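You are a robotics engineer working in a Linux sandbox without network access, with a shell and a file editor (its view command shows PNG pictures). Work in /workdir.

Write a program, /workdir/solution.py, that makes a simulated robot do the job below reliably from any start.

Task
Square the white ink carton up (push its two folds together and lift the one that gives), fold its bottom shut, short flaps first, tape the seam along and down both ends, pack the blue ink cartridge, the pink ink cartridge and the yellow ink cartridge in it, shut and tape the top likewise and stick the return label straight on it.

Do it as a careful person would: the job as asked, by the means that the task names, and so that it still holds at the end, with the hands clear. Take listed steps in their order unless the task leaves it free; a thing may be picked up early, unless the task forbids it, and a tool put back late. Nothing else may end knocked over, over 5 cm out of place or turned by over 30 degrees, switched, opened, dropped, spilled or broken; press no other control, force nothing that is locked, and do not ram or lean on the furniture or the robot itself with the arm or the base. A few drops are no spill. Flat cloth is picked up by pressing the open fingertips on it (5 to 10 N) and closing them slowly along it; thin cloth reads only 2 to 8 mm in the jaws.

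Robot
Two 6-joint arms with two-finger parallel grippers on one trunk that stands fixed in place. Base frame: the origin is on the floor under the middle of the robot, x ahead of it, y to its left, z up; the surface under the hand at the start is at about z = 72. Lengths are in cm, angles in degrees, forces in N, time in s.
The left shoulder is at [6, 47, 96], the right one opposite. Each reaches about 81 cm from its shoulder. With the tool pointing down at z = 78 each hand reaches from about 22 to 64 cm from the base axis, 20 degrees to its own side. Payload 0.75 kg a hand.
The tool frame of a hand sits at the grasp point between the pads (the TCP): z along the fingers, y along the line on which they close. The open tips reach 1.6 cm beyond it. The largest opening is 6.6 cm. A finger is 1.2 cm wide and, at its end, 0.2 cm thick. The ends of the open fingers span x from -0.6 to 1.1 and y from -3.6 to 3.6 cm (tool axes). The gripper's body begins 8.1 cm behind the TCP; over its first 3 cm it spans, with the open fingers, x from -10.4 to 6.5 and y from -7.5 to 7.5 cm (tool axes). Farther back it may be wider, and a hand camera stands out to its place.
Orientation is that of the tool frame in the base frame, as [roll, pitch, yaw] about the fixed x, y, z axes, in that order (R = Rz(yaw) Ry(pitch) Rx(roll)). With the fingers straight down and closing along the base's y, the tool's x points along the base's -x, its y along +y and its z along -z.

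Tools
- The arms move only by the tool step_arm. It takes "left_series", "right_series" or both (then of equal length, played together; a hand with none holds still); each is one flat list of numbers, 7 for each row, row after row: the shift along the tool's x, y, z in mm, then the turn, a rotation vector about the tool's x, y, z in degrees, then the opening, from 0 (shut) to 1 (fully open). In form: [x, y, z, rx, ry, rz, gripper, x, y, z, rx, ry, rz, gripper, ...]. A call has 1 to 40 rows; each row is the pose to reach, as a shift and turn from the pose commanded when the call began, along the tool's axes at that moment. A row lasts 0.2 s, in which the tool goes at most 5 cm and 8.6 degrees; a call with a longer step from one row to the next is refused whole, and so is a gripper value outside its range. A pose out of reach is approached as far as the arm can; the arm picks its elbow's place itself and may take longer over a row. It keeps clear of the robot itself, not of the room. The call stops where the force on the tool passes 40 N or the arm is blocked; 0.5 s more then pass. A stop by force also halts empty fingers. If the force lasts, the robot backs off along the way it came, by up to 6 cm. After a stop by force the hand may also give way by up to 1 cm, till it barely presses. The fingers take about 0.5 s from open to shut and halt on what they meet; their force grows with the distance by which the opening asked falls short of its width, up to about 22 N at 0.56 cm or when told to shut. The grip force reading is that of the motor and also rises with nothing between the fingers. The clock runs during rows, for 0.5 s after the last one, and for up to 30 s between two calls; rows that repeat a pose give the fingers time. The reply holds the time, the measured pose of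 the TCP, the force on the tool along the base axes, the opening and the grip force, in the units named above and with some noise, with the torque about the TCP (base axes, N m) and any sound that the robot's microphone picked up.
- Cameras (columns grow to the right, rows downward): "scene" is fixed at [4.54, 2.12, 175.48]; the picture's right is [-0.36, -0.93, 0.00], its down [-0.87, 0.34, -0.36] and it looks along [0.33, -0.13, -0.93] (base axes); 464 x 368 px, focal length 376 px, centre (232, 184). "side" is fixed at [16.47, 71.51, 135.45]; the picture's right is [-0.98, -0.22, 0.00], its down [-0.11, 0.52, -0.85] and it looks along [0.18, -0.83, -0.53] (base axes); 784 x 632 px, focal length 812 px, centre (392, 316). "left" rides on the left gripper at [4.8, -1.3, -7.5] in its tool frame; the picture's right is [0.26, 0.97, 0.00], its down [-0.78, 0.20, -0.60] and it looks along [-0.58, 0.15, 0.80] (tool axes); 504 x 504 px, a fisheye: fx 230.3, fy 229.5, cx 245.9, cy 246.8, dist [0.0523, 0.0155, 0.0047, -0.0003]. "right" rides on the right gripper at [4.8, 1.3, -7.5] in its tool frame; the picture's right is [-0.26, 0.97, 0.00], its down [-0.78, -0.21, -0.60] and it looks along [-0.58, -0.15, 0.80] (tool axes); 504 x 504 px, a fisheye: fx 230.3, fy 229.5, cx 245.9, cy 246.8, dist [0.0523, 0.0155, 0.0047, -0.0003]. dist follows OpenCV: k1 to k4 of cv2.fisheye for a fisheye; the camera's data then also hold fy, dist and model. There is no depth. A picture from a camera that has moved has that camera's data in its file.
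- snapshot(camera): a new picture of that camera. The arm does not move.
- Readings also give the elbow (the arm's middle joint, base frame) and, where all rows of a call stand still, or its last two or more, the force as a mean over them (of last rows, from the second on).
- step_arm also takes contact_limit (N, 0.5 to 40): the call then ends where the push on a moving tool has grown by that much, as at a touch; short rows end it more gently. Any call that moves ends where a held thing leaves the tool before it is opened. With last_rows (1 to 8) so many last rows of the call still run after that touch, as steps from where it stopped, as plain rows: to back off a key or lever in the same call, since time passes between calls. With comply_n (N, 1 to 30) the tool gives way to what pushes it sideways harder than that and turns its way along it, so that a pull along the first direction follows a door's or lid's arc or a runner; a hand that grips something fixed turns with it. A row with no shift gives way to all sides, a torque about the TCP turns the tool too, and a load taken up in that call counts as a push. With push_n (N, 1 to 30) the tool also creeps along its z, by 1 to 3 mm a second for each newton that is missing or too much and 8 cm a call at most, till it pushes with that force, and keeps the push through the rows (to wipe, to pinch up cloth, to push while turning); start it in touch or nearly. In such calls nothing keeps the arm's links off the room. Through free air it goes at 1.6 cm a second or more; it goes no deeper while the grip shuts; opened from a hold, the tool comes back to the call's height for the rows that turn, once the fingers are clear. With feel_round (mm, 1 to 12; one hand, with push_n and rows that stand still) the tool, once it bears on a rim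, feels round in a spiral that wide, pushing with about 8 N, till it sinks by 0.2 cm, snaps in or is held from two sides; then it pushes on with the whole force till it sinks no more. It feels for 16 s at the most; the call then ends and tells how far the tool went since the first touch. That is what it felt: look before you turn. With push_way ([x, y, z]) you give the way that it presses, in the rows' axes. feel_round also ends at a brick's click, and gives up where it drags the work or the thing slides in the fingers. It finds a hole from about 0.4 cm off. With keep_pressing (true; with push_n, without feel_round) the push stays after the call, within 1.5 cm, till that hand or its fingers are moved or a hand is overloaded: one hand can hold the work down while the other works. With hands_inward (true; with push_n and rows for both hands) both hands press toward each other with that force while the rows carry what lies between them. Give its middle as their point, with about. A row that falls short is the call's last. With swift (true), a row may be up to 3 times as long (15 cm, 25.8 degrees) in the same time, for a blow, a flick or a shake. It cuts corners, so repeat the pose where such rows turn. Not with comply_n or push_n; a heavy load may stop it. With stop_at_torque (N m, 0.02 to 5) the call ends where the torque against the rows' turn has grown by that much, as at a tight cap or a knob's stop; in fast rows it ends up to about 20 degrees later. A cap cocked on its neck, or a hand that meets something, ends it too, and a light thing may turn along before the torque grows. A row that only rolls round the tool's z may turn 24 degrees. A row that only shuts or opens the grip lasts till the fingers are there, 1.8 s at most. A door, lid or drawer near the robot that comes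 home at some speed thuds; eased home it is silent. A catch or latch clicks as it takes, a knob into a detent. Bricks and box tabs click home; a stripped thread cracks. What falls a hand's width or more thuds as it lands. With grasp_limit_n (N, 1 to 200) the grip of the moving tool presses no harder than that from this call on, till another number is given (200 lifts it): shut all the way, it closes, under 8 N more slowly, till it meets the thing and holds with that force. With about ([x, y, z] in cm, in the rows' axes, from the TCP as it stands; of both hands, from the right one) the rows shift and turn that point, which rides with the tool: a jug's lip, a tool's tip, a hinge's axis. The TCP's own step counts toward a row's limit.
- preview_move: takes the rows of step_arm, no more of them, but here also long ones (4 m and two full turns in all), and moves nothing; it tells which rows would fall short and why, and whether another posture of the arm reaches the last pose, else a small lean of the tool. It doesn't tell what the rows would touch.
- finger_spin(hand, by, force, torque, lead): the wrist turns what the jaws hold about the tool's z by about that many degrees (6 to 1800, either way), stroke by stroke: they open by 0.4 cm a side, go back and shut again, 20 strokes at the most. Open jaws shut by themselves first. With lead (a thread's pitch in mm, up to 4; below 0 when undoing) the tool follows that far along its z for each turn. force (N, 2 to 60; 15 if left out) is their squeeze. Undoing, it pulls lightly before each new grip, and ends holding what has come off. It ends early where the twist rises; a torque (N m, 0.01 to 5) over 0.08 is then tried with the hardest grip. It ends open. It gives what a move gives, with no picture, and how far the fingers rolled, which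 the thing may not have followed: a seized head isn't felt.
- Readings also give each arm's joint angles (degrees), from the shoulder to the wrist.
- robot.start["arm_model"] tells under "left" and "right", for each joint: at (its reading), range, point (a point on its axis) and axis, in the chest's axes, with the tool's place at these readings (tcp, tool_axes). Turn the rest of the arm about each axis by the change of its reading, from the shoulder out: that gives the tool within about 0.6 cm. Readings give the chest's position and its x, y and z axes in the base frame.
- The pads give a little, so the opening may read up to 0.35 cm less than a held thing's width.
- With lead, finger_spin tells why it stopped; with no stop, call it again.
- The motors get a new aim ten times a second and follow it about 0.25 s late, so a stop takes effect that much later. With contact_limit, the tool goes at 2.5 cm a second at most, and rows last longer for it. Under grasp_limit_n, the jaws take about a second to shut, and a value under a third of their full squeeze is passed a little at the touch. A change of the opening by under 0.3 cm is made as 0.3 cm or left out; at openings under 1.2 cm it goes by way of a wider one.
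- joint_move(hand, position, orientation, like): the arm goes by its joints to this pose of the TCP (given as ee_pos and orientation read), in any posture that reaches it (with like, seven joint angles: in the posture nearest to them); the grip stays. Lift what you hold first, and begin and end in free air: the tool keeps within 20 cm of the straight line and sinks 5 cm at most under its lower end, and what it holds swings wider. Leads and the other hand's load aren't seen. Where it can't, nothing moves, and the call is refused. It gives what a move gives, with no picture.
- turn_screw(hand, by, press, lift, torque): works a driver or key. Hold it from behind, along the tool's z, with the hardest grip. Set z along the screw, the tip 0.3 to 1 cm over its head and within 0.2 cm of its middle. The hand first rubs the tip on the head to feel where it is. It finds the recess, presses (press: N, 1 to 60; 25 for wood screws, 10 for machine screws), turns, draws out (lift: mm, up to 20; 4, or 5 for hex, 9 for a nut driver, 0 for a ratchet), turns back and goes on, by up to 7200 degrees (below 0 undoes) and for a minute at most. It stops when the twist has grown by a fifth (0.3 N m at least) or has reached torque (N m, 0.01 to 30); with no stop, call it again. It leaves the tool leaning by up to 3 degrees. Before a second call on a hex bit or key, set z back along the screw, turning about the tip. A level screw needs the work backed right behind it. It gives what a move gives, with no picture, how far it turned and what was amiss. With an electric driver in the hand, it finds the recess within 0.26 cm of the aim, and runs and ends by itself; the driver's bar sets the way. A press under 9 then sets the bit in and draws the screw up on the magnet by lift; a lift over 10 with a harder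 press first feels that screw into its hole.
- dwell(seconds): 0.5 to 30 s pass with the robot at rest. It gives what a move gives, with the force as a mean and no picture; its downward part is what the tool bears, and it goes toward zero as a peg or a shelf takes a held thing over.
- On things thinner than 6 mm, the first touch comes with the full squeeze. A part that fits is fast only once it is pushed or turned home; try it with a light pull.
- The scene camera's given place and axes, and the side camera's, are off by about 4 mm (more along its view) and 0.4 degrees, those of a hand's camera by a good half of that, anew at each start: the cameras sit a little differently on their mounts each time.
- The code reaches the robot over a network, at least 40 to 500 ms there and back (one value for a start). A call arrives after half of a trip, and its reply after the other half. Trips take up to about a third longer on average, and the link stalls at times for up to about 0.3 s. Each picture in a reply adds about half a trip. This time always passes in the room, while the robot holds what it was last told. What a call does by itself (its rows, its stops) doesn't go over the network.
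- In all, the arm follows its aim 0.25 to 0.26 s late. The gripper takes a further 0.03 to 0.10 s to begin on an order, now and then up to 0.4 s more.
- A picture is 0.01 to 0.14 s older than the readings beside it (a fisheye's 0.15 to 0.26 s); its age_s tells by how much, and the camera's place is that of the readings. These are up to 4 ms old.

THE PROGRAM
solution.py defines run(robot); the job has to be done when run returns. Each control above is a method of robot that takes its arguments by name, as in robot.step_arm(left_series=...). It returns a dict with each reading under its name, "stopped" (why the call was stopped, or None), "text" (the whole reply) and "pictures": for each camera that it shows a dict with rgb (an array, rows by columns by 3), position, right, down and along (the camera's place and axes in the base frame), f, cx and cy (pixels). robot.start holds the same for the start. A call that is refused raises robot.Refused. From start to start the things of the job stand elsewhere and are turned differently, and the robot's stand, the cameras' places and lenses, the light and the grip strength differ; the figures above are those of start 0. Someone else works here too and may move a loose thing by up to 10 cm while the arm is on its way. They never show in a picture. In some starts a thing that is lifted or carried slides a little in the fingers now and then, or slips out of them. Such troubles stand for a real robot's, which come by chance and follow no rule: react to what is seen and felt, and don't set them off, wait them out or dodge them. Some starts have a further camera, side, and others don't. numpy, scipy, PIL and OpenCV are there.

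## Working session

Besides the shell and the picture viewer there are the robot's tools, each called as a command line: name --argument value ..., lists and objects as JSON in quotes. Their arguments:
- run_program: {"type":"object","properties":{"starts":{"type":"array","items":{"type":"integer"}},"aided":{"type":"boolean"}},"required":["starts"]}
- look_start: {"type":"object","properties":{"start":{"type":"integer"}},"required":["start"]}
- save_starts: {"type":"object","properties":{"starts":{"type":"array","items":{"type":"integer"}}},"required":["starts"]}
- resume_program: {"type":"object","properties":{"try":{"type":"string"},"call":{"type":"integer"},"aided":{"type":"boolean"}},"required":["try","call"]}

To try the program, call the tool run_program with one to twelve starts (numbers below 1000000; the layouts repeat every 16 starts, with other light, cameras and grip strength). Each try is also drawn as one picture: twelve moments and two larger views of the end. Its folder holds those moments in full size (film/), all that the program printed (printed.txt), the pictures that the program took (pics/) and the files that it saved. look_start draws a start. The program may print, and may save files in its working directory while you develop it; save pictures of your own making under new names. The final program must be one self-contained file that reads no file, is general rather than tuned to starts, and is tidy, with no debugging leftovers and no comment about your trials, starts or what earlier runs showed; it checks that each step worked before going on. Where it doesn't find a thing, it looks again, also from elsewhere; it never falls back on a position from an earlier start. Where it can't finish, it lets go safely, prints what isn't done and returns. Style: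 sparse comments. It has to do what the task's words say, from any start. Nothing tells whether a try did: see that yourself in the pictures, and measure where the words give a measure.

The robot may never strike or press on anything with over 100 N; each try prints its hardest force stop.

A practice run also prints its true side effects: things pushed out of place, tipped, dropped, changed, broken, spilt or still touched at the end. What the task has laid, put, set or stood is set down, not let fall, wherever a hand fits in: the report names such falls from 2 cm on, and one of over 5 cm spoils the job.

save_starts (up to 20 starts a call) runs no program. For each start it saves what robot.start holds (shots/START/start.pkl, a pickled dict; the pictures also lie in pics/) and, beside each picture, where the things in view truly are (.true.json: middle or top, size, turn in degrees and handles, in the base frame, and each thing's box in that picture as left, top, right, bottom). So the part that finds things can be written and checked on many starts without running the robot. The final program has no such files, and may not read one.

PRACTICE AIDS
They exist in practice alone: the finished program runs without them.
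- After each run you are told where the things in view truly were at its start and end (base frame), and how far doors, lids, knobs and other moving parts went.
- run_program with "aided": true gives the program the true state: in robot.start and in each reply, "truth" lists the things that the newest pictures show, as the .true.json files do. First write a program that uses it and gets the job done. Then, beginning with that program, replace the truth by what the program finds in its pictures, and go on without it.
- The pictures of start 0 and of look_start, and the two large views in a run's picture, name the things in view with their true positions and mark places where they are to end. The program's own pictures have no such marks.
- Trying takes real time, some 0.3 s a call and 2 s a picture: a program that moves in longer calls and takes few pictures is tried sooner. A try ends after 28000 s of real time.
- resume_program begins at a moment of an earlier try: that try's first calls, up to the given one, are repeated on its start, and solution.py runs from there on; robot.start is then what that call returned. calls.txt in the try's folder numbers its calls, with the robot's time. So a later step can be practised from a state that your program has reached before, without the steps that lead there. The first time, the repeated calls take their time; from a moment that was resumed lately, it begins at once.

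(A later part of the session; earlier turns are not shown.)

```bash
cd /workdir; sed -n 1,420p dev/job.py
```

```text
def on_flap(hinge, angle, radius, off=0.35, along=0.):
    return apply(hinge, rot(Y, -angle) @ [off, along, radius])


def both(function):
    return {hand: function(hand) for hand in HANDS}


def series(stages):
    return both(lambda hand: [stage[hand] for stage in stages])


def lagging(rig, hands, limit):
    return any(np.linalg.norm(rig.arms[hand].lag) > limit for hand in hands)


def clear_way(rig, flat):
    """Frames through which the flat carton can slide to where the hands can open it."""
    rim, finger = apply(inverse(flat.frame), box_points(flat.box(), 2)), box_points(span([-5, -32, 3], [-0.5, -26, 5]), 2)
    lack = lambda frame, points, room: max(0, room - min(clearance(apply(frame, points), box) for box in rig.boxes('carton')))
    frames = lambda x, y, yaw, first: [flat.frame, shifted(flat.frame, first * Y), placed(x, y, TABLE, yaw)]

    def dislike(x, y, yaw, first):
        A, B, C = frames(x, y, yaw, first)
        crowded = 3 * max(lack(blend(B, C, s), rim, 1.5) for s in np.linspace(0.15, 1, 6)) + lack(C, rim, 2.5) + lack(C, finger, 1)
        return crowded + (3 * abs(x - CLEAR[0]) + abs(y - CLEAR[1]) / 2 + abs(yaw - CLEAR[2]) / 3 + abs(first) / 2) / 4

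    return frames(*min(itertools.product((48, 48.5, 49, 49.5), range(0, 11), range(-9, 7, 3), (0, 2, -2)), key=lambda place: dislike(*place)))


def draw(rig, flat, way):
    """Slides the flat carton with a hand pressing on either end."""

    def path(hand, y, height):
        def pressing(*orientation):
            tool = lambda frame, z: frame @ tip_pose([-1, y, height + z], toward(*orientation))
            return {hand: [tool(way[0], 9), *[tool(frame, 0) for frame in way], tool(way[-1], 9)]}

        return pressing(*choose(rig, itertools.product(range(0, 360, 20), (5, 14), (0, 180)), pressing, rig.room('carton'), 0.5)[0])[hand]

    paths = {'left': path('left', 8, 0.8), 'right': path('right', -22.5, 1.1)}
    to = lambda *numbers: both(lambda hand: [paths[hand][k] for k in numbers])
    approach(rig, flat, 0.5, **paths)
    rig.go(**to(1), speed=1.2, hold=0)
    rig.go(**to(1), push=both(lambda hand: -5 * Z), hold=1)
    rig.go(**to(2, 3), speed=0.8, turn=2, hold=2)
    trace(rig, 'drawn')
    rig.go(**to(3), push=both(lambda hand: 0 * Z), hold=0)
    rig.go(**to(4), hold=0)
    rig.things['carton'] = Flat(*way[-1][:2, 3], heading(way[-1][:3, 0]))


def squeeze(rig, flat):
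    """Pins the lower layer by its flap's jutting edge, pushes the right fold toward the left one and lifts it with a finger's pad."""
    level, shove, inward = (0.72, 0.5, 0.95)[rig.count['squeezes'] % 3], 0.7, flat.frame[:3, 1]

    def lifter(lean, roll):
        places = [(2, 1.3, 12, 20), (2, 1.3, 2, 20), (2, 1.3, 0, 20), (2, -0.1, 0, 20), (10, -0.2, 0, 22), (24, -0.3, 0, 25), (45, -0.3, -0.4, 28),
                  (70, 0, -0.9, 28), (95, 0, -1.2, 28), (40, 3, 8, 25)]
        return {'right': [flat.frame @ tip_pose(flat.rise(skew) + [shove - 3.5, -11.1 - out, up - 0.65], rot(Y, -lean) @ toward(90, tilt, roll),
                                                TIP - 3.3 * sin(roll) * Y) for skew, out, up, tilt in places]}

    def pin(*orientation):
        places = [(-1, 10), (-1, 2.5), (-1, level), (shove, level), (shove + 0.4, 0.45), (-1, 10)]
        return {'left': [flat.frame @ tip_pose([x - LENGTH, -0.5, z], toward(*orientation)) for x, z in places]}

    option, cost = choose(rig, itertools.product((0, 10, 20), (90, -90)), lifter, rig.room('carton'), 1, dislike=lambda lean, roll: lean / 50)
    right = lifter(*option)['right']
    boxes = [*rig.room('carton'), span([shove - LENGTH, -12, 0], [LENGTH, 13, 16], flat.frame), *hand_boxes(right[3]), *hand_boxes(right[8])]
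    option, more = choose(rig, itertools.product(range(-20, 11, 5), (44, 45, 46, 47), (90, -90)), pin, boxes, spared=3, margin=1,
                          dislike=lambda azimuth, tilt, roll: abs(azimuth) / 50)
    left = pin(*option)['left']
    if max(cost, more) > 1.6 and max(np.divide(gap(flat.frame, (way := clear_way(rig, flat))[-1]), [1, 4])) > 1:
        return draw(rig, flat, way)
    rig.swing(left=left, right=right, grip={'left': 0, 'right': 1})
    confirm(rig, flat)
    rig.count['squeezes'] += 1
    rig.go(left=left[1], right=right[1], speed=1.5)
    rig.learn(*HANDS)
    rig.go(left=left[2:4], speed=0.5, hold=0)
    rig.go(left=left[4], speed=0.1, push={'left': -10 * Z}, hold=1)
    trace(rig, 'pinned', 'side scene left')
    rig.go(right=[right[2], blend(right[2], right[3], 0.7)], speed=0.5, hold=1)
    rig.press(rig.right, rig.right.at, inward, 1.5, 6)
    right = [shifted(T, np.clip(inward @ (rig.right.at - right[3])[:3, 3], -0.5, 1.2) * inward) for T in right]
    trace(rig, 'touch')
    rig.go(right=right[4:6], speed=0.5, hold=0)
    trace(rig, 'a24', 'side scene')
    rig.go(right=right[6:9], push={'right': inward}, speed=0.8, hold=8)
    trace(rig, 'a95', 'side scene')
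    rig.go(right=[right[7], right[6], right[9]], push={'right': 0 * Z}, speed=1.2, hold=0)
    rig.go(left=left[5], push={'left': 0 * Z}, speed=1.5, hold=0)
    rig.things['carton'] = flat.at([*flat.numbers[:3], 38])


def stand(rig, flat):
    """Tips the half open carton over its far end by its upper flap, lifts it and stands it on that end."""
    depth, edge = 3, flat.frame @ pose(LENGTH * X)
    pinch = flat.rise() * [0, 0.5, 1] + [depth - 2 * LENGTH, 0, -0.15]
    tipped = lambda pitch: apply(edge, rot(Y, pitch) @ pinch)

    def stages(slant, dip, roll, turn):
        tool = lambda p, pitch, frame=edge: tip_pose(p, frame[:3, :3] @ rot(Y, pitch) @ toward(slant, 90, roll))
        end = placed(SPOT[0], -6, TABLE + 2 * LENGTH - depth, turn)
        outside, down = tipped(0) - (depth + 0.5) * edge[:3, 0], apply(end, [5.3, 0, 0.3])
        return {'right': [tool(outside + 9 * Z, dip), tool(outside + 0.5 * Z, dip), tool(tipped(0), dip), tool(tipped(0.6 * dip), dip), tool(tipped(dip + 2), dip),
                          tool(tipped(dip) * [1, 1, 0] - 2 * X + (down[2] + 1) * Z, dip + 12),
                          tool((tipped(dip) + down) / 2 * [1, 1, 0] - X + (down[2] + 5) * Z, 62, blend(edge, end, 0.5)),
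                          tool(down + 4 * Z, 90, end), tool(down, 90, end), tool(down + 6 * Z, 90, end)]}

    option, _ = choose(rig, itertools.product(range(0, 36, 5), (18, 22, 26, 30), (90, -90), range(-20, 21, 10)), stages, rig.room('carton'), 0.9,
                       dislike=lambda slant, dip, roll, turn: (slant / 40)**4 + dip / 50 + abs(turn) / 50)
    path = stages(*option)['right']
    approach(rig, flat, 0.9, right=path)
    rig.go(right=path[1:3], speed=1, hold=1)
    trace(rig, 'astride', 'side scene')
    rig.go(right=path[3], speed=0.6, grip={'right': 0.3}, ease=True, hold=0)
    rig.go(right=path[4], speed=0.6, grip={'right': 0}, ease=True)
    trace(rig, 'pinched', 'side scene')
    rig.go(right=path[5:8], speed=1.5, turn=4)
    rig.learn('right')
    trace(rig, 'hang', 'side scene')
    rig.go(right=path[8], speed=0.5, hold=1)
    trace(rig, 'down')
    rig.jaws(right=0.4)
    rig.go(right=path[9], hold=0)
    rig.things['carton'] = Carton('down', SPOT[0], -6, 90 + option[3], 45)


def half_corner(diagonal, skew):
    return (skew if diagonal > 0 else 180 - skew) / 2


def corner_opening(diagonal, skew, reach=3.3):
    return reach * sin(half_corner(diagonal, skew)) / 3.3


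def corner_grips(frame, diagonal, skew, depth, tilt, slant=0, roll=0, back=0., reach=3.3):
    """Both hands with their open jaws astride opposite upright edges, so far below the frame; the tips bear within reach of them."""
    half = half_corner(diagonal, skew)
    edge = placed(*HALF[0] * X + diagonal * HALF[1] * rot(Z, skew) @ X - depth * Z, diagonal * half)
    point = [CARD / 2 / sin(half) - reach * cos(half) * cos(slant), reach * sin(half)**2 / cos(half) * sin(slant), 0]
    grip = edge @ tip_pose(point + (back + 0.55 * cos(tilt)) * rot(Z, slant) @ X, toward(180 + slant, tilt, roll))
    return both(lambda hand: frame @ FACING[hand] @ grip)


def diagonal_heading(diagonal, skew=90):
    return heading(HALF[0] * X + diagonal * HALF[1] * rot(Z, skew) @ X)


def overbend(rig, carton):
    """Pushes two upright edges toward each other, past square, so that the walls spring back to square. A sharp edge jams if taken deep."""
    diagonal = 1 if carton.skew < 100 else -1
    reach = lambda skew: np.interp(half_corner(diagonal, skew), [27, 47, 62], [1.4, 1.9, 3.3])
    angle = 55 if diagonal < 0 else 138 + 4 * (carton.skew > 70)
    skews = [*np.linspace(carton.skew, angle, 5), (angle + 90) / 2, 90 - 4 * diagonal]
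    line = placed(*carton.frame[:3, 3], carton.yaw + diagonal_heading(diagonal, carton.skew))
    end = placed(*SPOT + [-1, 1], line[2, 3], np.clip(heading(line[:3, 0]) % 360, 68, 116))

    def stages(tilt, slant):
        def grips(skew, part, back=0):
            frame = blend(line, end, min(1, part / 4)) @ pose(R=rot(Z, -diagonal_heading(diagonal, skew)))
            return corner_grips(frame, diagonal, skew, 4.5, tilt, slant, back=back, reach=reach(skew))

        return series([grips(carton.skew, 0, 6), *map(grips, skews, range(7)), grips(skews[-1], 7, 5)])

    option, cost = choose(rig, itertools.product((45, 55, 65, 75), range(-30, 31, 10)), stages, rig.room('carton'), 0.8,
                          dislike=lambda tilt, slant: abs(slant) / 20 + (tilt < 50))
    if cost > 6:
        return carry(rig, carton, [*SPOT, 95 - diagonal_heading(diagonal, carton.skew)])
    path = stages(*option)
    opening = lambda skew, more=0.: both(lambda hand: min(1, corner_opening(diagonal, skew, reach(skew)) + more))
    approach(rig, carton, opening(carton.skew, 0.4)['left'], **path)
    rig.go(**both(lambda hand: path[hand][1]), speed=1, hold=1)
    rig.learn(*HANDS)
    rig.jaws(**opening(carton.skew, 0.03), wait=1)
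    trace(rig, 'astride')
    for k, skew in enumerate(skews[1:], 2):
        went = rig.go(**both(lambda hand: path[hand][k]), grip=opening(skew), ease=True, speed=0.6, turn=3, hold=18 * (k == 5))
        trace(rig, 'skew%d' % skew, '')
        if not went or lagging(rig, HANDS, 3.5):
            break
    rig.jaws(left=1, right=1, wait=1)
    rig.go(**both(lambda hand: path[hand][-1]), hold=0)
    rig.things['carton'] = carton.at([*end[:2, 3], heading(end[:3, 0]) - diagonal_heading(diagonal), 90])


def squared(carton):
    return 78 < carton.skew < 103


def square_up(rig):
    carton = find(rig, rig.things['carton'], Flat(*SPOT, 0, 35))
    if isinstance(carton, Carton):
        return squared(carton) or overbend(rig, carton)
    return stand(rig, carton) if carton.skew > 24 else squeeze(rig, carton)


def flip(rig, carton):
    """Turns the carton over about a diagonal, clamped between both hands."""
    depth, line = 4.75, carton.yaw + diagonal_heading(-1, carton.skew)
    start = carton.frame @ pose(-depth * Z)

    def frames(x, y, sense, way):
        turned = lambda part, z: pose([x, y, z], rot(rot(Z, way) @ X, 180 * sense * part) @ rot(Z, way - line) @ start[:3, :3])
        return [turned(0, start[2, 3]), *[turned(part, np.interp(part, [0, 0.6, 1], [90.5, 91.5, 80])) for part in np.linspace(0, 1, 9)], turned(1, 77.3)]

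    def stages(tilt, *place):
        tilts = [tilt, *(90 + (tilt - 90) * np.cos(np.linspace(0, math.pi, 9))), 180 - tilt]
        grips = lambda frame, tilt, back=0: corner_grips(frame, -1, carton.skew, 0, tilt, roll=180, back=back)
        way = frames(*place)
        return series([grips(start, tilt, 6), grips(start, tilt), *map(grips, way, tilts), grips(way[-1], tilts[-1], 4)])

    option, _ = choose(rig, itertools.product((55, 62, 70), (40, 43), (-7, -4, -1), (1, -1), (80, 90, 100)), stages, rig.room('carton'), 0.7,
                       dislike=lambda tilt, x, y, sense, way: (70 - tilt) / 30 + abs(y + 4) / 20 + (100 - way) / 100)
    path = stages(*option)
    part = lambda first, last: both(lambda hand: path[hand][first:last])
    clamp = lambda way, force: {'left': -force * rot(Z, way) @ X, 'right': force * rot(Z, way) @ X}
    approach(rig, carton, 0.7, **path)
    rig.go(**part(1, 2), speed=1, hold=0)
    rig.go(**part(1, 2), push=clamp(line, 10), hold=1)
    rig.go(**part(2, 3), push=clamp(option[-1], 11), speed=1.2, turn=3, hold=1)
    trace(rig, 'clamped')
    rig.go(**part(3, 4), speed=1, hold=1)
    trace(rig, 'up', 'side scene')
    rig.go(**part(4, 12), speed=1.5, turn=5, hold=1)
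    trace(rig, 'over', 'side scene')
    rig.go(**part(12, 13), speed=0.6, hold=1)
    trace(rig, 'down')
    rig.go(**part(12, 13), push=clamp(0, 0), hold=1)
    rig.go(**part(13, 14), speed=1.5, hold=0)
    end = frames(*option[1:])[-1]
    rig.things['carton'] = Carton('up', *end[:2, 3], heading(end[:3, 0]), 180 - carton.skew)


def turn_over(rig):
    carton = find(rig, rig.things['carton'])
    unturned = Carton('down', *carton.numbers[:4], 90, 90, 90, 90)
    if carton.way == 'up' and taped(unturned, carton.view):
        carton = find(rig, unturned)
    return carton.way == 'up' or flip(rig, carton)


def astray(carton, place=WORKING, slack=1.):
    return np.linalg.norm(carton.middle - place[:2]) > 2 * slack or abs(carton.yaw - place[2]) > 6 * slack


def carry(rig, carton, place):
    """Lifts the open carton by a long flap and sets it down at a place; sliding would skew it."""

    def plan(hand):
        def stages(side, along, lean, roll, turn):
            pinch = inverse(carton.frame) @ carton.hinge(HANDS[side], 'long') @ tip_pose([0, along, FLAP - 3], toward(90, lean, roll))
            tool = lambda s, z: placed(*carton.middle + s * (place[:2] - carton.middle), carton.frame[2, 3] + z, carton.yaw + s * turn) @ pinch
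            return {hand: [tool(0, 6), tool(0, 0), *[tool(s, 2) for s in np.linspace(0, 1, 6)], tool(1, 0), tool(1, 5)]}

        turns = wrap(place[2] - carton.yaw, 180) * np.array([1, 0.5])
        option, cost = choose(rig, itertools.product((0, 1), (0, -3, 3), range(-24, 25, 8), (0, 180), [*turns, turns[0] - 180 * np.sign(turns[0])]), stages,
                              rig.room('carton'), 0.7, dislike=lambda side, along, lean, roll, turn: abs(along) / 10 + abs(lean) / 80 + 2 * (turn == turns[1] != 0))
        return cost, hand, stages(*option)[hand], option[-1]

    _, hand, path, turn = min(map(plan, HANDS))
    approach(rig, carton, 0.7, **{hand: path})
    rig.go(**{hand: path[1]}, speed=1.2, hold=1)
    rig.jaws(**{hand: 0})
    rig.go(**{hand: path[2:-2]}, speed=1.2, turn=4, hold=1)
    trace(rig, 'carried', '')
    rig.go(**{hand: path[-2]}, speed=0.5, hold=1)
    rig.jaws(**{hand: 0.4})
    rig.go(**{hand: path[-1]}, hold=0)
    rig.things['carton'] = carton.at([*place[:2], carton.yaw + turn])


def steer(rig, carton, place=WORKING):
    """Turns and slides the carton toward a place by its edges."""
    turn = place[2] - carton.yaw

    def stages(diagonal, part, tilt, slant):
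        end = carton.at([*place[:2], carton.yaw + part * turn]).frame
        grips = lambda frame, back=0: corner_grips(frame, diagonal, carton.skew, 2.5, tilt, slant, back=back)
        return series([grips(carton.frame, 4), *[grips(blend(carton.frame, end, s)) for s in np.linspace(0, 1, 4)], grips(end, 4)])

    tilts = (60, 70) if min(carton.bent.values()) < -20 else (40, 50, 60)
    option, _ = choose(rig, itertools.product((1, -1), np.linspace(0, 1, 21), tilts, (0, -20, 20)), stages, rig.room('carton'), 0.7,
                       dislike=lambda diagonal, part, tilt, slant: abs(turn) * (1 - part) / 5 + abs(slant) / 80)
    path = stages(*option)
    approach(rig, carton, corner_opening(option[0], carton.skew), **path)
    rig.go(**both(lambda hand: path[hand][1]), speed=1, hold=1)
    rig.go(**both(lambda hand: path[hand][2:-1]), speed=1.2, turn=3, hold=1)
    trace(rig, 'steered', '')
    rig.go(**both(lambda hand: path[hand][-1]), grip=both(lambda hand: 1), hold=1)
    rig.things['carton'] = carton.at([*place[:2], carton.yaw + option[1] * turn])


def fingertip(rig, hand, points, boxes, allowed, spared=2.4):
    """Poses that lead shut fingertips along some points."""
    shifts = np.array([pose(point) for point in points])

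    def along(*orientation):
        return {hand: shifts @ tip_pose([0, 0, 0], toward(*orientation))}

    option, _ = choose(rig, [o for o in ORIENTATIONS if allowed(toward(*o)[:, 2])], along, boxes, spared=spared,
                       dislike=lambda azimuth, tilt, roll: tilt / 200)
    return list(along(*option)[hand])


def splay(rig, carton, kind):
    """Bends a pair of flaps outward to make room for the hand."""
    angle = {'long': 75, 'short': 90}[kind]

    def path(hand):
        points = [on_flap(carton.hinge(hand, kind), a, 6, -0.4) for a in np.linspace(35, -angle, 5)]
        boxes = [*rig.room('carton'), carton.beyond(hand, kind), carton.box(flaps=False), *carton.flaps(OTHER[kind])]
        return fingertip(rig, hand, [points[0] + 5 * Z, *points, points[-1] + 4 * Z, points[-1] + 10 * Z], boxes, lambda z: z[2] < -0.85)

    paths = both(path)
    approach(rig, carton, 0, **paths)
    rig.go(**both(lambda hand: paths[hand][1:-2]), speed=1.2)
    rig.wait(6)
    rig.go(**both(lambda hand: paths[hand][-2:]), speed=1.5)
    carton.bend(**{kind: -0.5 * angle})
    trace(rig, 'splayed')


def pinch(rig, carton, kind, hands):
    """Holds the empty carton by upright flaps, lest it slide; held at both ends it is square."""

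    def path(hand):
        def stages(along, lean, roll):
            return {hand: [carton.hinge(hand, kind) @ tip_pose([0, along, FLAP + z], toward(90, lean, roll)) for z in (2.5, -3)]}

        option, _ = choose(rig, itertools.product((0, -2, 2), range(-32, 33, 8), (0, 180)), stages,
                           [*rig.room('carton'), *carton.flaps(OTHER[kind]), carton.beyond(hand, kind)], 0.8,
                           dislike=lambda along, lean, roll: abs(along) / 10 + abs(lean) / 80)
        return stages(*option)[hand]

    paths = {hand: path(hand) for hand in hands}
    approach(rig, carton, 0.8, **paths)
    rig.go(**{hand: paths[hand][1] for hand in hands}, speed=1.2, hold=1)
    rig.jaws(**{hand: 0 for hand in hands})
    trace(rig, 'pinched')


def let_go(rig, hand):
    rig.jaws(**{hand: 0.5}, wait=2)
    rig.go(**{hand: shifted(rig.arms[hand].goal, 5 * Z)}, hold=0)


def fold(rig, carton, kind, hands, angle):
    """Pushes flaps over with the fingertips, which stay on them."""

    def path(hand):
        hinge, start = carton.hinge(hand, kind), min(0, carton.bent[hand, kind])
        along = (3.2 if hand == 'left' else -3.2) * (len(hands) - 1)
        arc = zip(np.linspace(start - 10, angle, 6), np.linspace(6, 5 + 0.6 * (kind == 'long'), 6))
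        points = [on_flap(hinge, a, r, along=along) for a, r in ((start - 30, 11), (start - 25, 8), *arc)]
        boxes = [*rig.room('carton'), *([carton.box(flaps=False)] if kind == 'long' else carton.walls() + carton.flaps('long'))]
        boxes += [carton.beyond(hand, kind)] if len(hands) > 1 else hand_boxes(rig.arms[OTHER[hand]].goal)
        return fingertip(rig, hand, points, boxes, lambda z: z @ hinge[:3, 0] < (0.47 if start < -20 else 0.2) * z[2])

    paths = {hand: path(hand) for hand in hands}
    rig.swing(**paths, grip={hand: 0 for hand in hands})
    rig.learn(*hands)
    if len(hands) > 1:
        confirm(rig, carton)
    rig.go(**{hand: paths[hand][1:5] for hand in hands}, speed=1.2, hold=0)
    trace(rig, 'half', '')
    rig.go(**{hand: paths[hand][5:] for hand in hands}, speed=1.2)
    trace(rig, 'folded', 'side scene')
    carton.bent.update({(hand, kind): 50 for hand in hands})
    if kind == 'long' and lagging(rig, hands, 3.5):
        carton.bend(short=55, long=15)
        raise Again('a long flap is caught on a short one')


def withdraw(rig, carton, kind, hands):
    """Lets folded flaps come up gently."""
    path = lambda hand: [tip_pose(on_flap(carton.hinge(hand, kind), a, r), rig.arms[hand].goal[:3, :3]) for a, r in ((60, 6), (35, 7.5), (20, 11))]
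    rig.go(**{hand: path(hand) for hand in hands}, push={hand: 0 * Z for hand in hands}, speed=1.5, hold=0)


def crease(rig, carton, hand):
    """Pinches a folded short flap against its wall, so that it stays down; gives the hand's way out, and to the wall's outside."""
    hinge = carton.hinge(hand, 'short')

    def stages(azimuth, tilt, along):
        places = ((1.7, 9, 10), (1.7, -2.7, 0), (0.5, -2.7, 0), (2.2, -0.6, 0), (2.2, 2.5, 0), (1.5, 9.5, 10), (-1.3, 2.5, 0), (-1.3, -2, 0))
        return {hand: [hinge @ tip_pose([-inside, along, z], toward(azimuth, tilt + more)) for inside, z, more in places]}

    options = itertools.product([side + turn for side in (90, -90) for turn in (-20, -10, 0, 10, 20)], (0, 8, 16), (-2, -1, 0, 1, 2))
    option, _ = choose(rig, options, stages, [*rig.room('carton'), *carton.flaps('long'), *hand_boxes(rig.arms[OTHER[hand]].goal)], 1,
                       dislike=lambda azimuth, tilt, along: abs(abs(azimuth) - 90) / 100 + abs(along) / 20)
    above, astride, shut, loose, free, clear, *behind = stages(*option)[hand]
    withdraw(rig, carton, 'short', [hand])
    rig.swing(**{hand: [above, astride, shut]}, grip={hand: 1})
    rig.learn(hand)
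    rig.go(**{hand: astride}, speed=1.2, push={hand: -4 * Z}, hold=1)
    trace(rig, 'astride', '')
    if lagging(rig, [hand], 1.9):
        raise Again('a finger has met the rim')
    rig.go(**{hand: shut}, speed=0.3, grip={hand: 0.26}, ease=True)
    trace(rig, 'creased', 'side scene')
    rig.wait(5)
    rig.go(**{hand: loose}, speed=0.5, grip={hand: 1}, ease=True, push={hand: 0 * Z}, hold=1)
    carton.bent[hand, 'short'] = 95
    return [free, clear], [free, *behind]


def shut_short(rig, carton):
    """Folds and creases the bottom's short flaps in turn, while the other hand backs the carton."""
    upright = [hand for hand in HANDS if carton.bent[hand, 'short'] < 20]
    pinch(rig, carton, 'short' if upright else 'long', upright or ['right'])
    if 'left' in upright:
        let_go(rig, 'left')
    fold(rig, carton, 'short', ['left'], 102)
    away, behind = crease(rig, carton, 'left')
    rig.go(left=behind[0], hold=0)
    rig.go(left=behind[1], grip={'left': 0}, hold=1)
```

```bash
cd /workdir; sed -n 420,799p dev/job.py
```

```text
    rig.go(left=behind[1], grip={'left': 0}, hold=1)
    rig.go(left=behind[2], speed=1.2, hold=0)
    trace(rig, 'backed', 'scene')
    let_go(rig, 'right')
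    fold(rig, carton, 'short', ['right'], 102)
    rig.go(right=crease(rig, carton, 'right')[0], left=[behind[1], away[1]], hold=0)
    trace(rig, 'sprung')


def shut(rig, carton):
    """Folds the long flaps. The cartridges bar creasing the top's right short flap, so it is held down till a long one traps it."""
    if carton.way == 'up':
        fold(rig, carton, 'short', HANDS, 104)
        rig.go(left=crease(rig, carton, 'left')[0], hold=0)
        rig.save('creased')
    else:
        pinch(rig, carton, 'long', ['right'])
    fold(rig, carton, 'long', ['left'], 92)
    rig.go(left=rig.left.goal, push={'left': -15 * Z}, hold=1)
    trace(rig, 'pressed')
    if carton.way == 'down':
        rig.jaws(right=0.5, wait=2)
    rig.go(right=shifted(rig.right.goal, (99 - rig.right.tip[2]).clip(0, 10) * Z), hold=0)
    fold(rig, carton, 'long', ['right'], 95)
    rig.wait(6)
    withdraw(rig, carton, 'long', HANDS)
    carton.bend(short=88, long=52)
    trace(rig, 'shut', 'side scene')


def close(rig):
    carton = find(rig, rig.things['carton'])
    if min(carton.bent.values()) > 35:
        return True
    creased = min(carton.bent[hand, 'short'] for hand in HANDS) > 80
    if carton.way == 'down' and max(carton.bent.values()) < 20 and not squared(carton):
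        return overbend(rig, carton)
    if astray(carton, FOLDING, 1.3):
        return (carry if carton.way == 'down' else steer)(rig, carton, FOLDING)
    rig.things['carton'] = carton = carton.at([*carton.numbers[:3], 90])
    return shut(rig, carton) if creased or carton.way == 'up' else shut_short(rig, carton)


def release(rig, opening):
    arm = rig.right
    rig.held, arm.load, arm.cargo, arm.point = None, 0, NOTHING, TIP
    rig.jaws(right=opening, options={'grasp_limit_n': 200})


def check_hold(rig, width):
    if abs(rig.right.opening - width) > 0.9:
        lost = rig.held
        rig.count['slips', lost] += 1
        release(rig, 0.8)
        raise Again(f'the {lost} is not in the hand')


def put_back(rig):
    """Lays what the right hand holds where it belongs."""
    rig.swing(right=rig.way_back)
    rig.go(right=rig.way_back[1:-1], speed=1)
    release(rig, 0.8)
    rig.go(right=rig.way_back[-1], speed=2, hold=1)


def pack(rig, carton, cartridge, edge):
    """Sets a cartridge across the carton, beside what is there up to an edge."""
    arm, (half, _, height) = rig.right, cartridge.half
    slot, width = edge + 1 + half, 2 * half - 0.1
    place = carton.frame @ pose([slot, 0, (0.35 if abs(slot) + half < 3.7 else 0.8) + height - RIM['up']])

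    def stages(side, tilt, lean, shift, turned):
        grip = tip_pose([0, shift, 0.6], toward(side, tilt))
        pick, put = cartridge.frame @ pose(R=rot(Y, lean)) @ grip, place @ pose(R=rot(Z, turned)) @ pose(sin(side) * tilt / 20 * Y) @ grip
        return {'right': [shifted(pick, 9 * Z), pick, shifted(put, 17 * Z), put]}

    options = itertools.product((90, -90), range(-28, 29, 7), (0, -8, 8, -16, 16) if half < 2 else (0,), (0, -1.5, 1.5), (0, 180))
    opening = min(1, width / 6.6 + 0.35)
    option, _ = choose(rig, options, stages, rig.room('carton', cartridge.name, *packed(rig)) + carton.cover(), opening - 0.15, spared=0, margin=2,
                       dislike=lambda side, tilt, lean, shift, turned: (tilt / 40)**2 + abs(lean) / 16 + abs(shift) / 5)
    over, pick, above, put = path = stages(*option)['right']
    approach(rig, cartridge, opening, 'right', right=path)
    rig.go(right=pick, speed=1.2)
    rig.jaws(right=0, options={'grasp_limit_n': 14})
    rig.held, rig.way_back, arm.cargo = cartridge.name, [over, pick, over], apply(inverse(pick), box_points(cartridge.box(), 3))
    trace(rig, 'gripped')
    check_hold(rig, width)
    rig.go(right=over, speed=1.5)
    check_hold(rig, width)
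    approach(rig, carton, 0, right=[above, put])
    rig.go(right=shifted(put, 7 * Z), speed=2)
    rig.learn('right')
    check_hold(rig, width)
    rig.go(right=put, speed=1)
    trace(rig, 'put', 'scene side')
    if arm.lag[2] < -1.2:
        raise Again('the cartridge does not go down')
    rig.things[rig.held] = cartridge.at([*place[:2, 3], carton.yaw])
    release(rig, width / 6.6 + 0.12)
    rig.go(right=above, speed=2)


def packed(rig):
    inside = lambda thing: (np.abs(apply(inverse(rig.things['carton'].frame), thing.frame[:3, 3])[:2]) < HALF).all()
    return [name for name in CARTRIDGES if inside(rig.things[name])]


def fill(rig):
    carton = find(rig, rig.things['carton'])
    left_out = [rig.things[name] for name in CARTRIDGES if name not in packed(rig)]
    upright = [kind for kind in ('long', 'short') if max(carton.bent[hand, kind] for hand in HANDS) > -20]
    if not left_out:
        return all([rig.things.pop(name) for name in CARTRIDGES])
    if astray(carton, PACKING, 1 if len(upright) == 2 else 2.5):
        return steer(rig, carton, PACKING)
    if upright:
        return splay(rig, carton, upright[0])
    cartridge = min(left_out, key=lambda thing: (thing.half[0], thing.numbers[0]))
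    edge = sum(2 * rig.things[name].half[0] + 1 for name in packed(rig)) - 8.5
    return pack(rig, carton, cartridge if cartridge.view is carton.view else find(rig, cartridge), edge)


GUN_GRIP = pose([-19, 3.3, -0.9], np.diag([1., -1, -1]))
GUN_BODY = span([-16.3, -1.2, -2.9], [1.2, 11.3, 2.9])


def gun_path(rig, gun):
    """From lying to hanging: the head stays down while the handle, rising, tips in the jaws."""

    def stages(yaw, back):
        grip = gun.frame @ GUN_GRIP @ pose(R=rot(Z, yaw))
        rise = lambda angle: shifted(grip, 19 * sin(angle) * Z + (19 - back) * (1 - cos(angle)) * gun.frame[:3, 0])
        inward = unit((SHOULDER['right'] - grip[:3, 3]) * [1, 1, 0])
        return {'right': [grip @ pose(-10 * Z), *map(rise, (0, 23, 46)), shifted(rise(46), 9 * Z + back / 3 * inward)]}

    option, _ = choose(rig, itertools.product(range(-10, 11, 2), (0, 10, 20)), stages, rig.room('gun'), 0.7,
                       dislike=lambda yaw, back: abs(yaw) / 10 + back / 100)
    return stages(*option)['right']


def take_gun(rig, gun):
    arm, path = rig.right, gun_path(rig, gun)
    approach(rig, gun, 0.8, 'right', right=path)
    rig.go(right=path[1], speed=1.2)
    rig.jaws(right=0, options={'grasp_limit_n': 16})
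    rig.held, rig.way_back = 'gun', gun_path(rig, rig.home)[::-1]
    check_hold(rig, 2.2)
    arm.load, arm.load_at = 2.5, TIP
    rig.go(right=path[2:4], speed=1.2, hold=1)
    rig.jaws(right=0, wait=1, options={'grasp_limit_n': 200})
    arm.load, arm.load_at = 5, np.array([5, -1.5, 4])
    rig.go(right=path[4], speed=1.2)


class Seam:
    """Leads the gun's roller: x along the seam from the right end, z above the shut flaps."""

    def __init__(self, rig, frame):
        self.rig, self.frame, self.torn = rig, frame, False
        self.look(46, 34, 20)

    def look(self, *droops):
        arm = self.rig.right
        check_hold(self.rig, 2.2)
        self.hold, self.droop = see_held_gun(self.rig, *droops)
        arm.point, arm.load_at, arm.cargo = self.hold[:3, 3], apply(self.hold, [-12, 5, 0]), apply(self.hold, box_points(GUN_BODY, 3))
        self.at, goal = (apply(inverse(self.frame) @ tool, arm.point) for tool in (arm.at, arm.goal))
        self.lag = goal - self.at

    def pose(self, place, lean):
        return self.frame @ pose(place, rot(Y, lean) @ np.column_stack([-Z, -X, Y])) @ inverse(self.hold)

    def hover(self, x, z, lean, via=()):
        """Goes through the air, with a look after the places on the way."""
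        for way in [via][:len(via)] + 3 * [[(x, z, lean)]]:
            lead = self.lag.clip(-1, 1)
            self.rig.go(right=[self.pose(lead + [x, 0, z], lean) for x, z, lean in way], push={'right': 0 * Z}, speed=0.8, hold=2)
            self.look(self.droop)
            seam_report(self, way[-1], 0 * Z)
            if np.linalg.norm((self.at - [x, 0, z]) * [1, 1, 0.7]) < 0.5:
                break

    def roll(self, x, z, lean, way, force, wait=0):
        """Goes one step, pressing one way, with the gun as it now sits in the jaws; tells whether tape was heard to run."""
        goal = np.where(way, self.at, [x, self.at[1] - np.clip(self.at[1], -0.8, 0.8), z])
        self.rig.press(self.rig.right, self.pose(goal, lean), self.frame[:3, :3] @ way, force, wait)
        self.look(self.droop)
        seam_report(self, (x, z, lean), force * way)
        return self.rig.heard('rip') > 0

    def lay(self, places, way, force, round_edge=False):
        """Lands at the first place and rolls through the others; where no tape is heard to run, it goes back and presses harder."""
        places, heard = np.array(places), 0
        for more in (0, 0.7, 1.5, 2.5):
            self.rig.heard('rip')
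            for step, k in enumerate(range(heard + 1, len(places))):
                if self.roll(*places[k], way, force + more, wait=0 if step else 16):
                    heard = k
                self.torn |= bool(self.rig.heard('snap') and way[0] <= 0 and self.at[2] > -4.5)
                if np.abs(places[k] - places[heard])[:2].max() > 3.2 or round_edge and not heard:
                    break
            else:
                return
            self.hover(*places[heard] - 0.7 * way[[0, 2, 1]])
        raise Again('the tape does not run')


def tape(rig, carton, gun):
    """The left hand holds the flaps down, first astride the seam and then beside it, while the right one runs the gun."""
    top, end = shifted(carton.frame, 0.52 * Z), HALF[0] + CARD / 2 + ROLLER
    astride = lambda z: top @ tip_pose([5, 0, z], toward(180, 40))
    beside = lambda z: top @ tip_pose([4, -5.6, z], toward(123, 40, -90))
    along = [(x, ROLLER, np.interp(x, [-7, 10], [5, 28])) for x in (-10.2, -9.2, -6.8, -4, -1.2, 1.6, 4.4, 7.2, 10)]
    near, far = [(-end, z, -28) for z in (-5.7, -4.2, -3, -1.2)], [(end, z, 61) for z in (-1, -1.6, -4.2, -6.2)]
    approach(rig, carton, 1, left=[astride(9), astride(0)])
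    rig.go(left=astride(0.2), speed=1, hold=1)
    rig.go(left=astride(0.2), push={'left': -14 * Z}, hold=1)
    trace(rig, 'held', 'side scene')
    take_gun(rig, gun)
    rig.save('gun')
    seam = Seam(rig, top)
    rig.swing(right=[seam.pose([x, 0, z], lean) for x, z, lean in ((-end - 2.5, 5, -15), near[0], along[4], far[-1])], speed=2.5)
    rig.learn('right')
    rig.heard('snap')
    seam.look(seam.droop)
    seam.hover(-end - 0.7, *near[0][1:])
    seam.lay(near, X, 2.8)
    seam.frame = top @ pose(np.clip(seam.at[0] + end, -0.8, 0.8) * X)
    trace(rig, 'leg', 'side scene')
    seam.hover(along[0][0], 2.1, 5, via=[(-end - 0.7, -1, -28), (-end - 0.4, 2.2, -15)])
    seam.lay(along[:4], -Z, 4, round_edge=True)
    carton.bend(short=90, long=90)
    rig.go(left=astride(4), push={'left': 0 * Z}, hold=0)
    rig.go(left=[beside(3), beside(0.2)], grip={'left': 0}, ease=True, speed=1.5, hold=1)
    rig.go(left=beside(0.2), push={'left': -14 * Z}, hold=1)
    rig.save('beside')
    seam.lay(along[3:], -Z, 4)
    seam.hover(end + 0.7, *far[0][1:], via=[(10.4, 2.2, 34), (end + 0.7, 1.2, 61)])
    seam.lay(far, -X, 3.3, round_edge=True)
    trace(rig, 'leg', 'side scene')
    for lean in (50, 42, 34, 26):
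        seam.roll(*seam.at[::2], lean, -X, 2.8)
        if rig.heard('snap'):
            break
    rig.go(right=[seam.pose([end + 3, 0, -4.5], 44), seam.pose([end + 3.5, 0, 6], 40)], push={'right': 0 * Z}, speed=1.5, hold=1)
    rig.go(left=beside(9), push={'left': 0 * Z}, hold=1)
    trace(rig, 'taped', 'side scene')
    rig.count['strips', carton.way] += not seam.torn
    put_back(rig)
    rig.things['gun'] = rig.home


def bare(carton, view, length, ys):
    """How much of a stretch of the shut carton's seam shows no tape."""
    places = apply(carton.frame, np.dstack(np.meshgrid(np.arange(-length, length + 1), ys, 0.52)))
    return view.camera.sample(places, view.pale).mean()


def taped(carton, view):
    return bare(carton, view, 10, [-0.8, 0.8]) < 0.2


def seal(rig):
    carton = find(rig, rig.things['carton'])
    print('  bare', bare(carton, carton.view, 10, [-0.8, 0.8]))  #D
    if rig.count['strips', carton.way] and taped(carton, carton.view):
        return True
    gun = rig.things['gun']
    return steer(rig, carton) if astray(carton) else tape(rig, carton, gun if gun.view is carton.view else find(rig, gun))


HANGING = 10.3


def stick(rig, carton, label):
    """Peels the label off by its free end, lands the other end first and lays it down from there."""
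    place = carton.frame @ placed(0, -2.8, 0.52, 180)

    def picking(roll, dip):
        pinch = label.frame @ tip_pose([1.1 - LABEL[0], 0, 0], toward(0, 90 - dip, roll))
        raised = shifted(pinch, label.frame[:3, :3] @ [-3, 0, 9])
        return {'left': [shifted(pinch, -4 * label.frame[:3, 0]), pinch, pinch @ pose(-2 * Z), raised, shifted(raised, 7 * Z),
                         laying(roll, 38, 7), laying(roll, 7)]}

    def laying(roll, angle, above=0.):
        return place @ tip_pose([LABEL[0] - HANGING * cos(angle), 0, HANGING * sin(angle) + above], toward(0, 65, roll))

    (roll, dip), _ = choose(rig, itertools.product((90, -90), (15, 20, 25, 30, 35)), picking, rig.room('label', 'carton'), 0.4,
                            dislike=lambda roll, dip: abs(dip - 22) / 50)
    path = picking(roll, dip)['left']
    approach(rig, label, 0.45, left=path)
    rig.go(left=path[1], speed=1, hold=1)
    rig.jaws(left=0)
    trace(rig, 'pinched', 'side scene')
    rig.go(left=path[2:5], speed=1, hold=0)
    rig.go(left=path[5], speed=2, hold=0)
    rig.go(left=laying(roll, 38, 2), speed=1)
    rig.learn('left')
    trace(rig, 'over', 'side scene')
    rig.go(left=[laying(roll, 38, -0.6), *[laying(roll, angle) for angle in (28, 20, 12)]], speed=0.5, hold=1)
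    trace(rig, 'laid', 'side scene')

    def pressing(tilt, turn):
        return {'right': [place @ tip_pose([x, 0, z], toward(180, tilt, turn)) for x, z in ((5, 6), (5, 0), (-5, 0))]}

    option, _ = choose(rig, itertools.product((10, 20, 30, 40), (0, 180)), pressing, rig.room('carton'), 0.6)
    over = lambda x, z: place @ tip_pose([x, 0, z], toward(180, *option))

    def dab(x):
        rig.go(right=[over(x, 1.2), over(x, 0)], push={'right': 0 * Z}, speed=0.8, hold=0)
        rig.go(right=over(x, 0), push={'right': -6 * Z}, hold=1)

    rig.swing(right=pressing(*option)['right'], grip={'right': 0.65})
    rig.learn('right')
    for x in (5, 3.5, 2, 0.5):
        dab(x)
        if x > 1:
            rig.go(right=over(x, 1.2), push={'right': 0 * Z}, hold=0)
    rig.go(left=laying(roll, 7), speed=0.6, hold=0)
    rig.jaws(left=0.25)
    rig.go(left=shifted(laying(roll, 7), place[:3, :3] @ [-3, 0, 0.8]), speed=0.5, hold=0)
    rig.go(left=shifted(laying(roll, 7), place[:3, :3] @ [-10, 0, 7]), speed=1.5, hold=0)
    trace(rig, 'let go', 'side scene')
    for x in (0.5, -1, -2.4, -3.8, -5.1):
        if x < 0:
            dab(x)
        rig.go(right=over(x, 1.2), push={'right': 0 * Z}, hold=0)
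    rig.go(right=over(-5, 9), hold=0)
    trace(rig, 'labelled', 'side scene')


def label_it(rig):
    carton, label = find(rig, rig.things['carton']), rig.things['label']
    print('  bare', bare(carton, carton.view, 4, [-1, 0]))  #D
    if bare(carton, carton.view, 4, [-1, 0]) > 0.7 and label.view is not carton.view:
        return True
    return steer(rig, carton) if astray(carton, slack=2) else stick(rig, carton, label if label.view is carton.view else find(rig, label))


def recover(rig):
    """Puts back what is in the hand, eases off and rises."""
    if rig.held:
        rise = np.clip(100 - apply(rig.right.at, rig.right.point)[2], 0, 14)
        rig.go(right=rig.right.aim, push={'right': 0 * Z}, hold=0)
        rig.go(right=shifted(rig.right.goal, rise * Z), speed=1.5)
        put_back(rig)
    rig.go(**both(lambda hand: rig.arms[hand].aim), push=both(lambda hand: 0 * Z), grip=both(lambda hand: max(rig.arms[hand].grip, 0.3)))
    rig.go(**both(lambda hand: shifted(rig.arms[hand].goal, np.clip(100 - rig.arms[hand].tip[2], 0, 6) * Z)), hold=0)


def persist(rig, step, rounds):
    """Each round of a step begins with a look, and either finds the step done or takes it further."""
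    for _ in range(rounds):
        try:
            if step(rig):
                return
        except Again as why:
            print(f'Again: {why}.')
            with contextlib.suppress(Again):
                recover(rig)
        rig.save('round')
    raise Failed('it does not work out')


STEPS = [('find the things', survey, 1), ('square the carton up', square_up, 14), ('fold its bottom shut', close, 9), ('tape its bottom', seal, 7),
         ('turn it over', turn_over, 5), ('pack the cartridges', fill, 16), ('fold its top shut', close, 7), ('tape its top', seal, 7),
         ('stick the label on', label_it, 6)]


def run(robot):
    rig, left_to_do = Rig(robot), list(STEPS)
    try:
        while left_to_do:
            persist(rig, *left_to_do[0][1:])
            left_to_do.pop(0)
    except (Failed, robot.Refused) as why:
        print(f'Stopped, since {why}. Not done: ' + '; '.join(name for name, _, _ in left_to_do) + '.')
        with contextlib.suppress(Again, robot.Refused):
            recover(rig)
            rig.swing(**PARKED)
```

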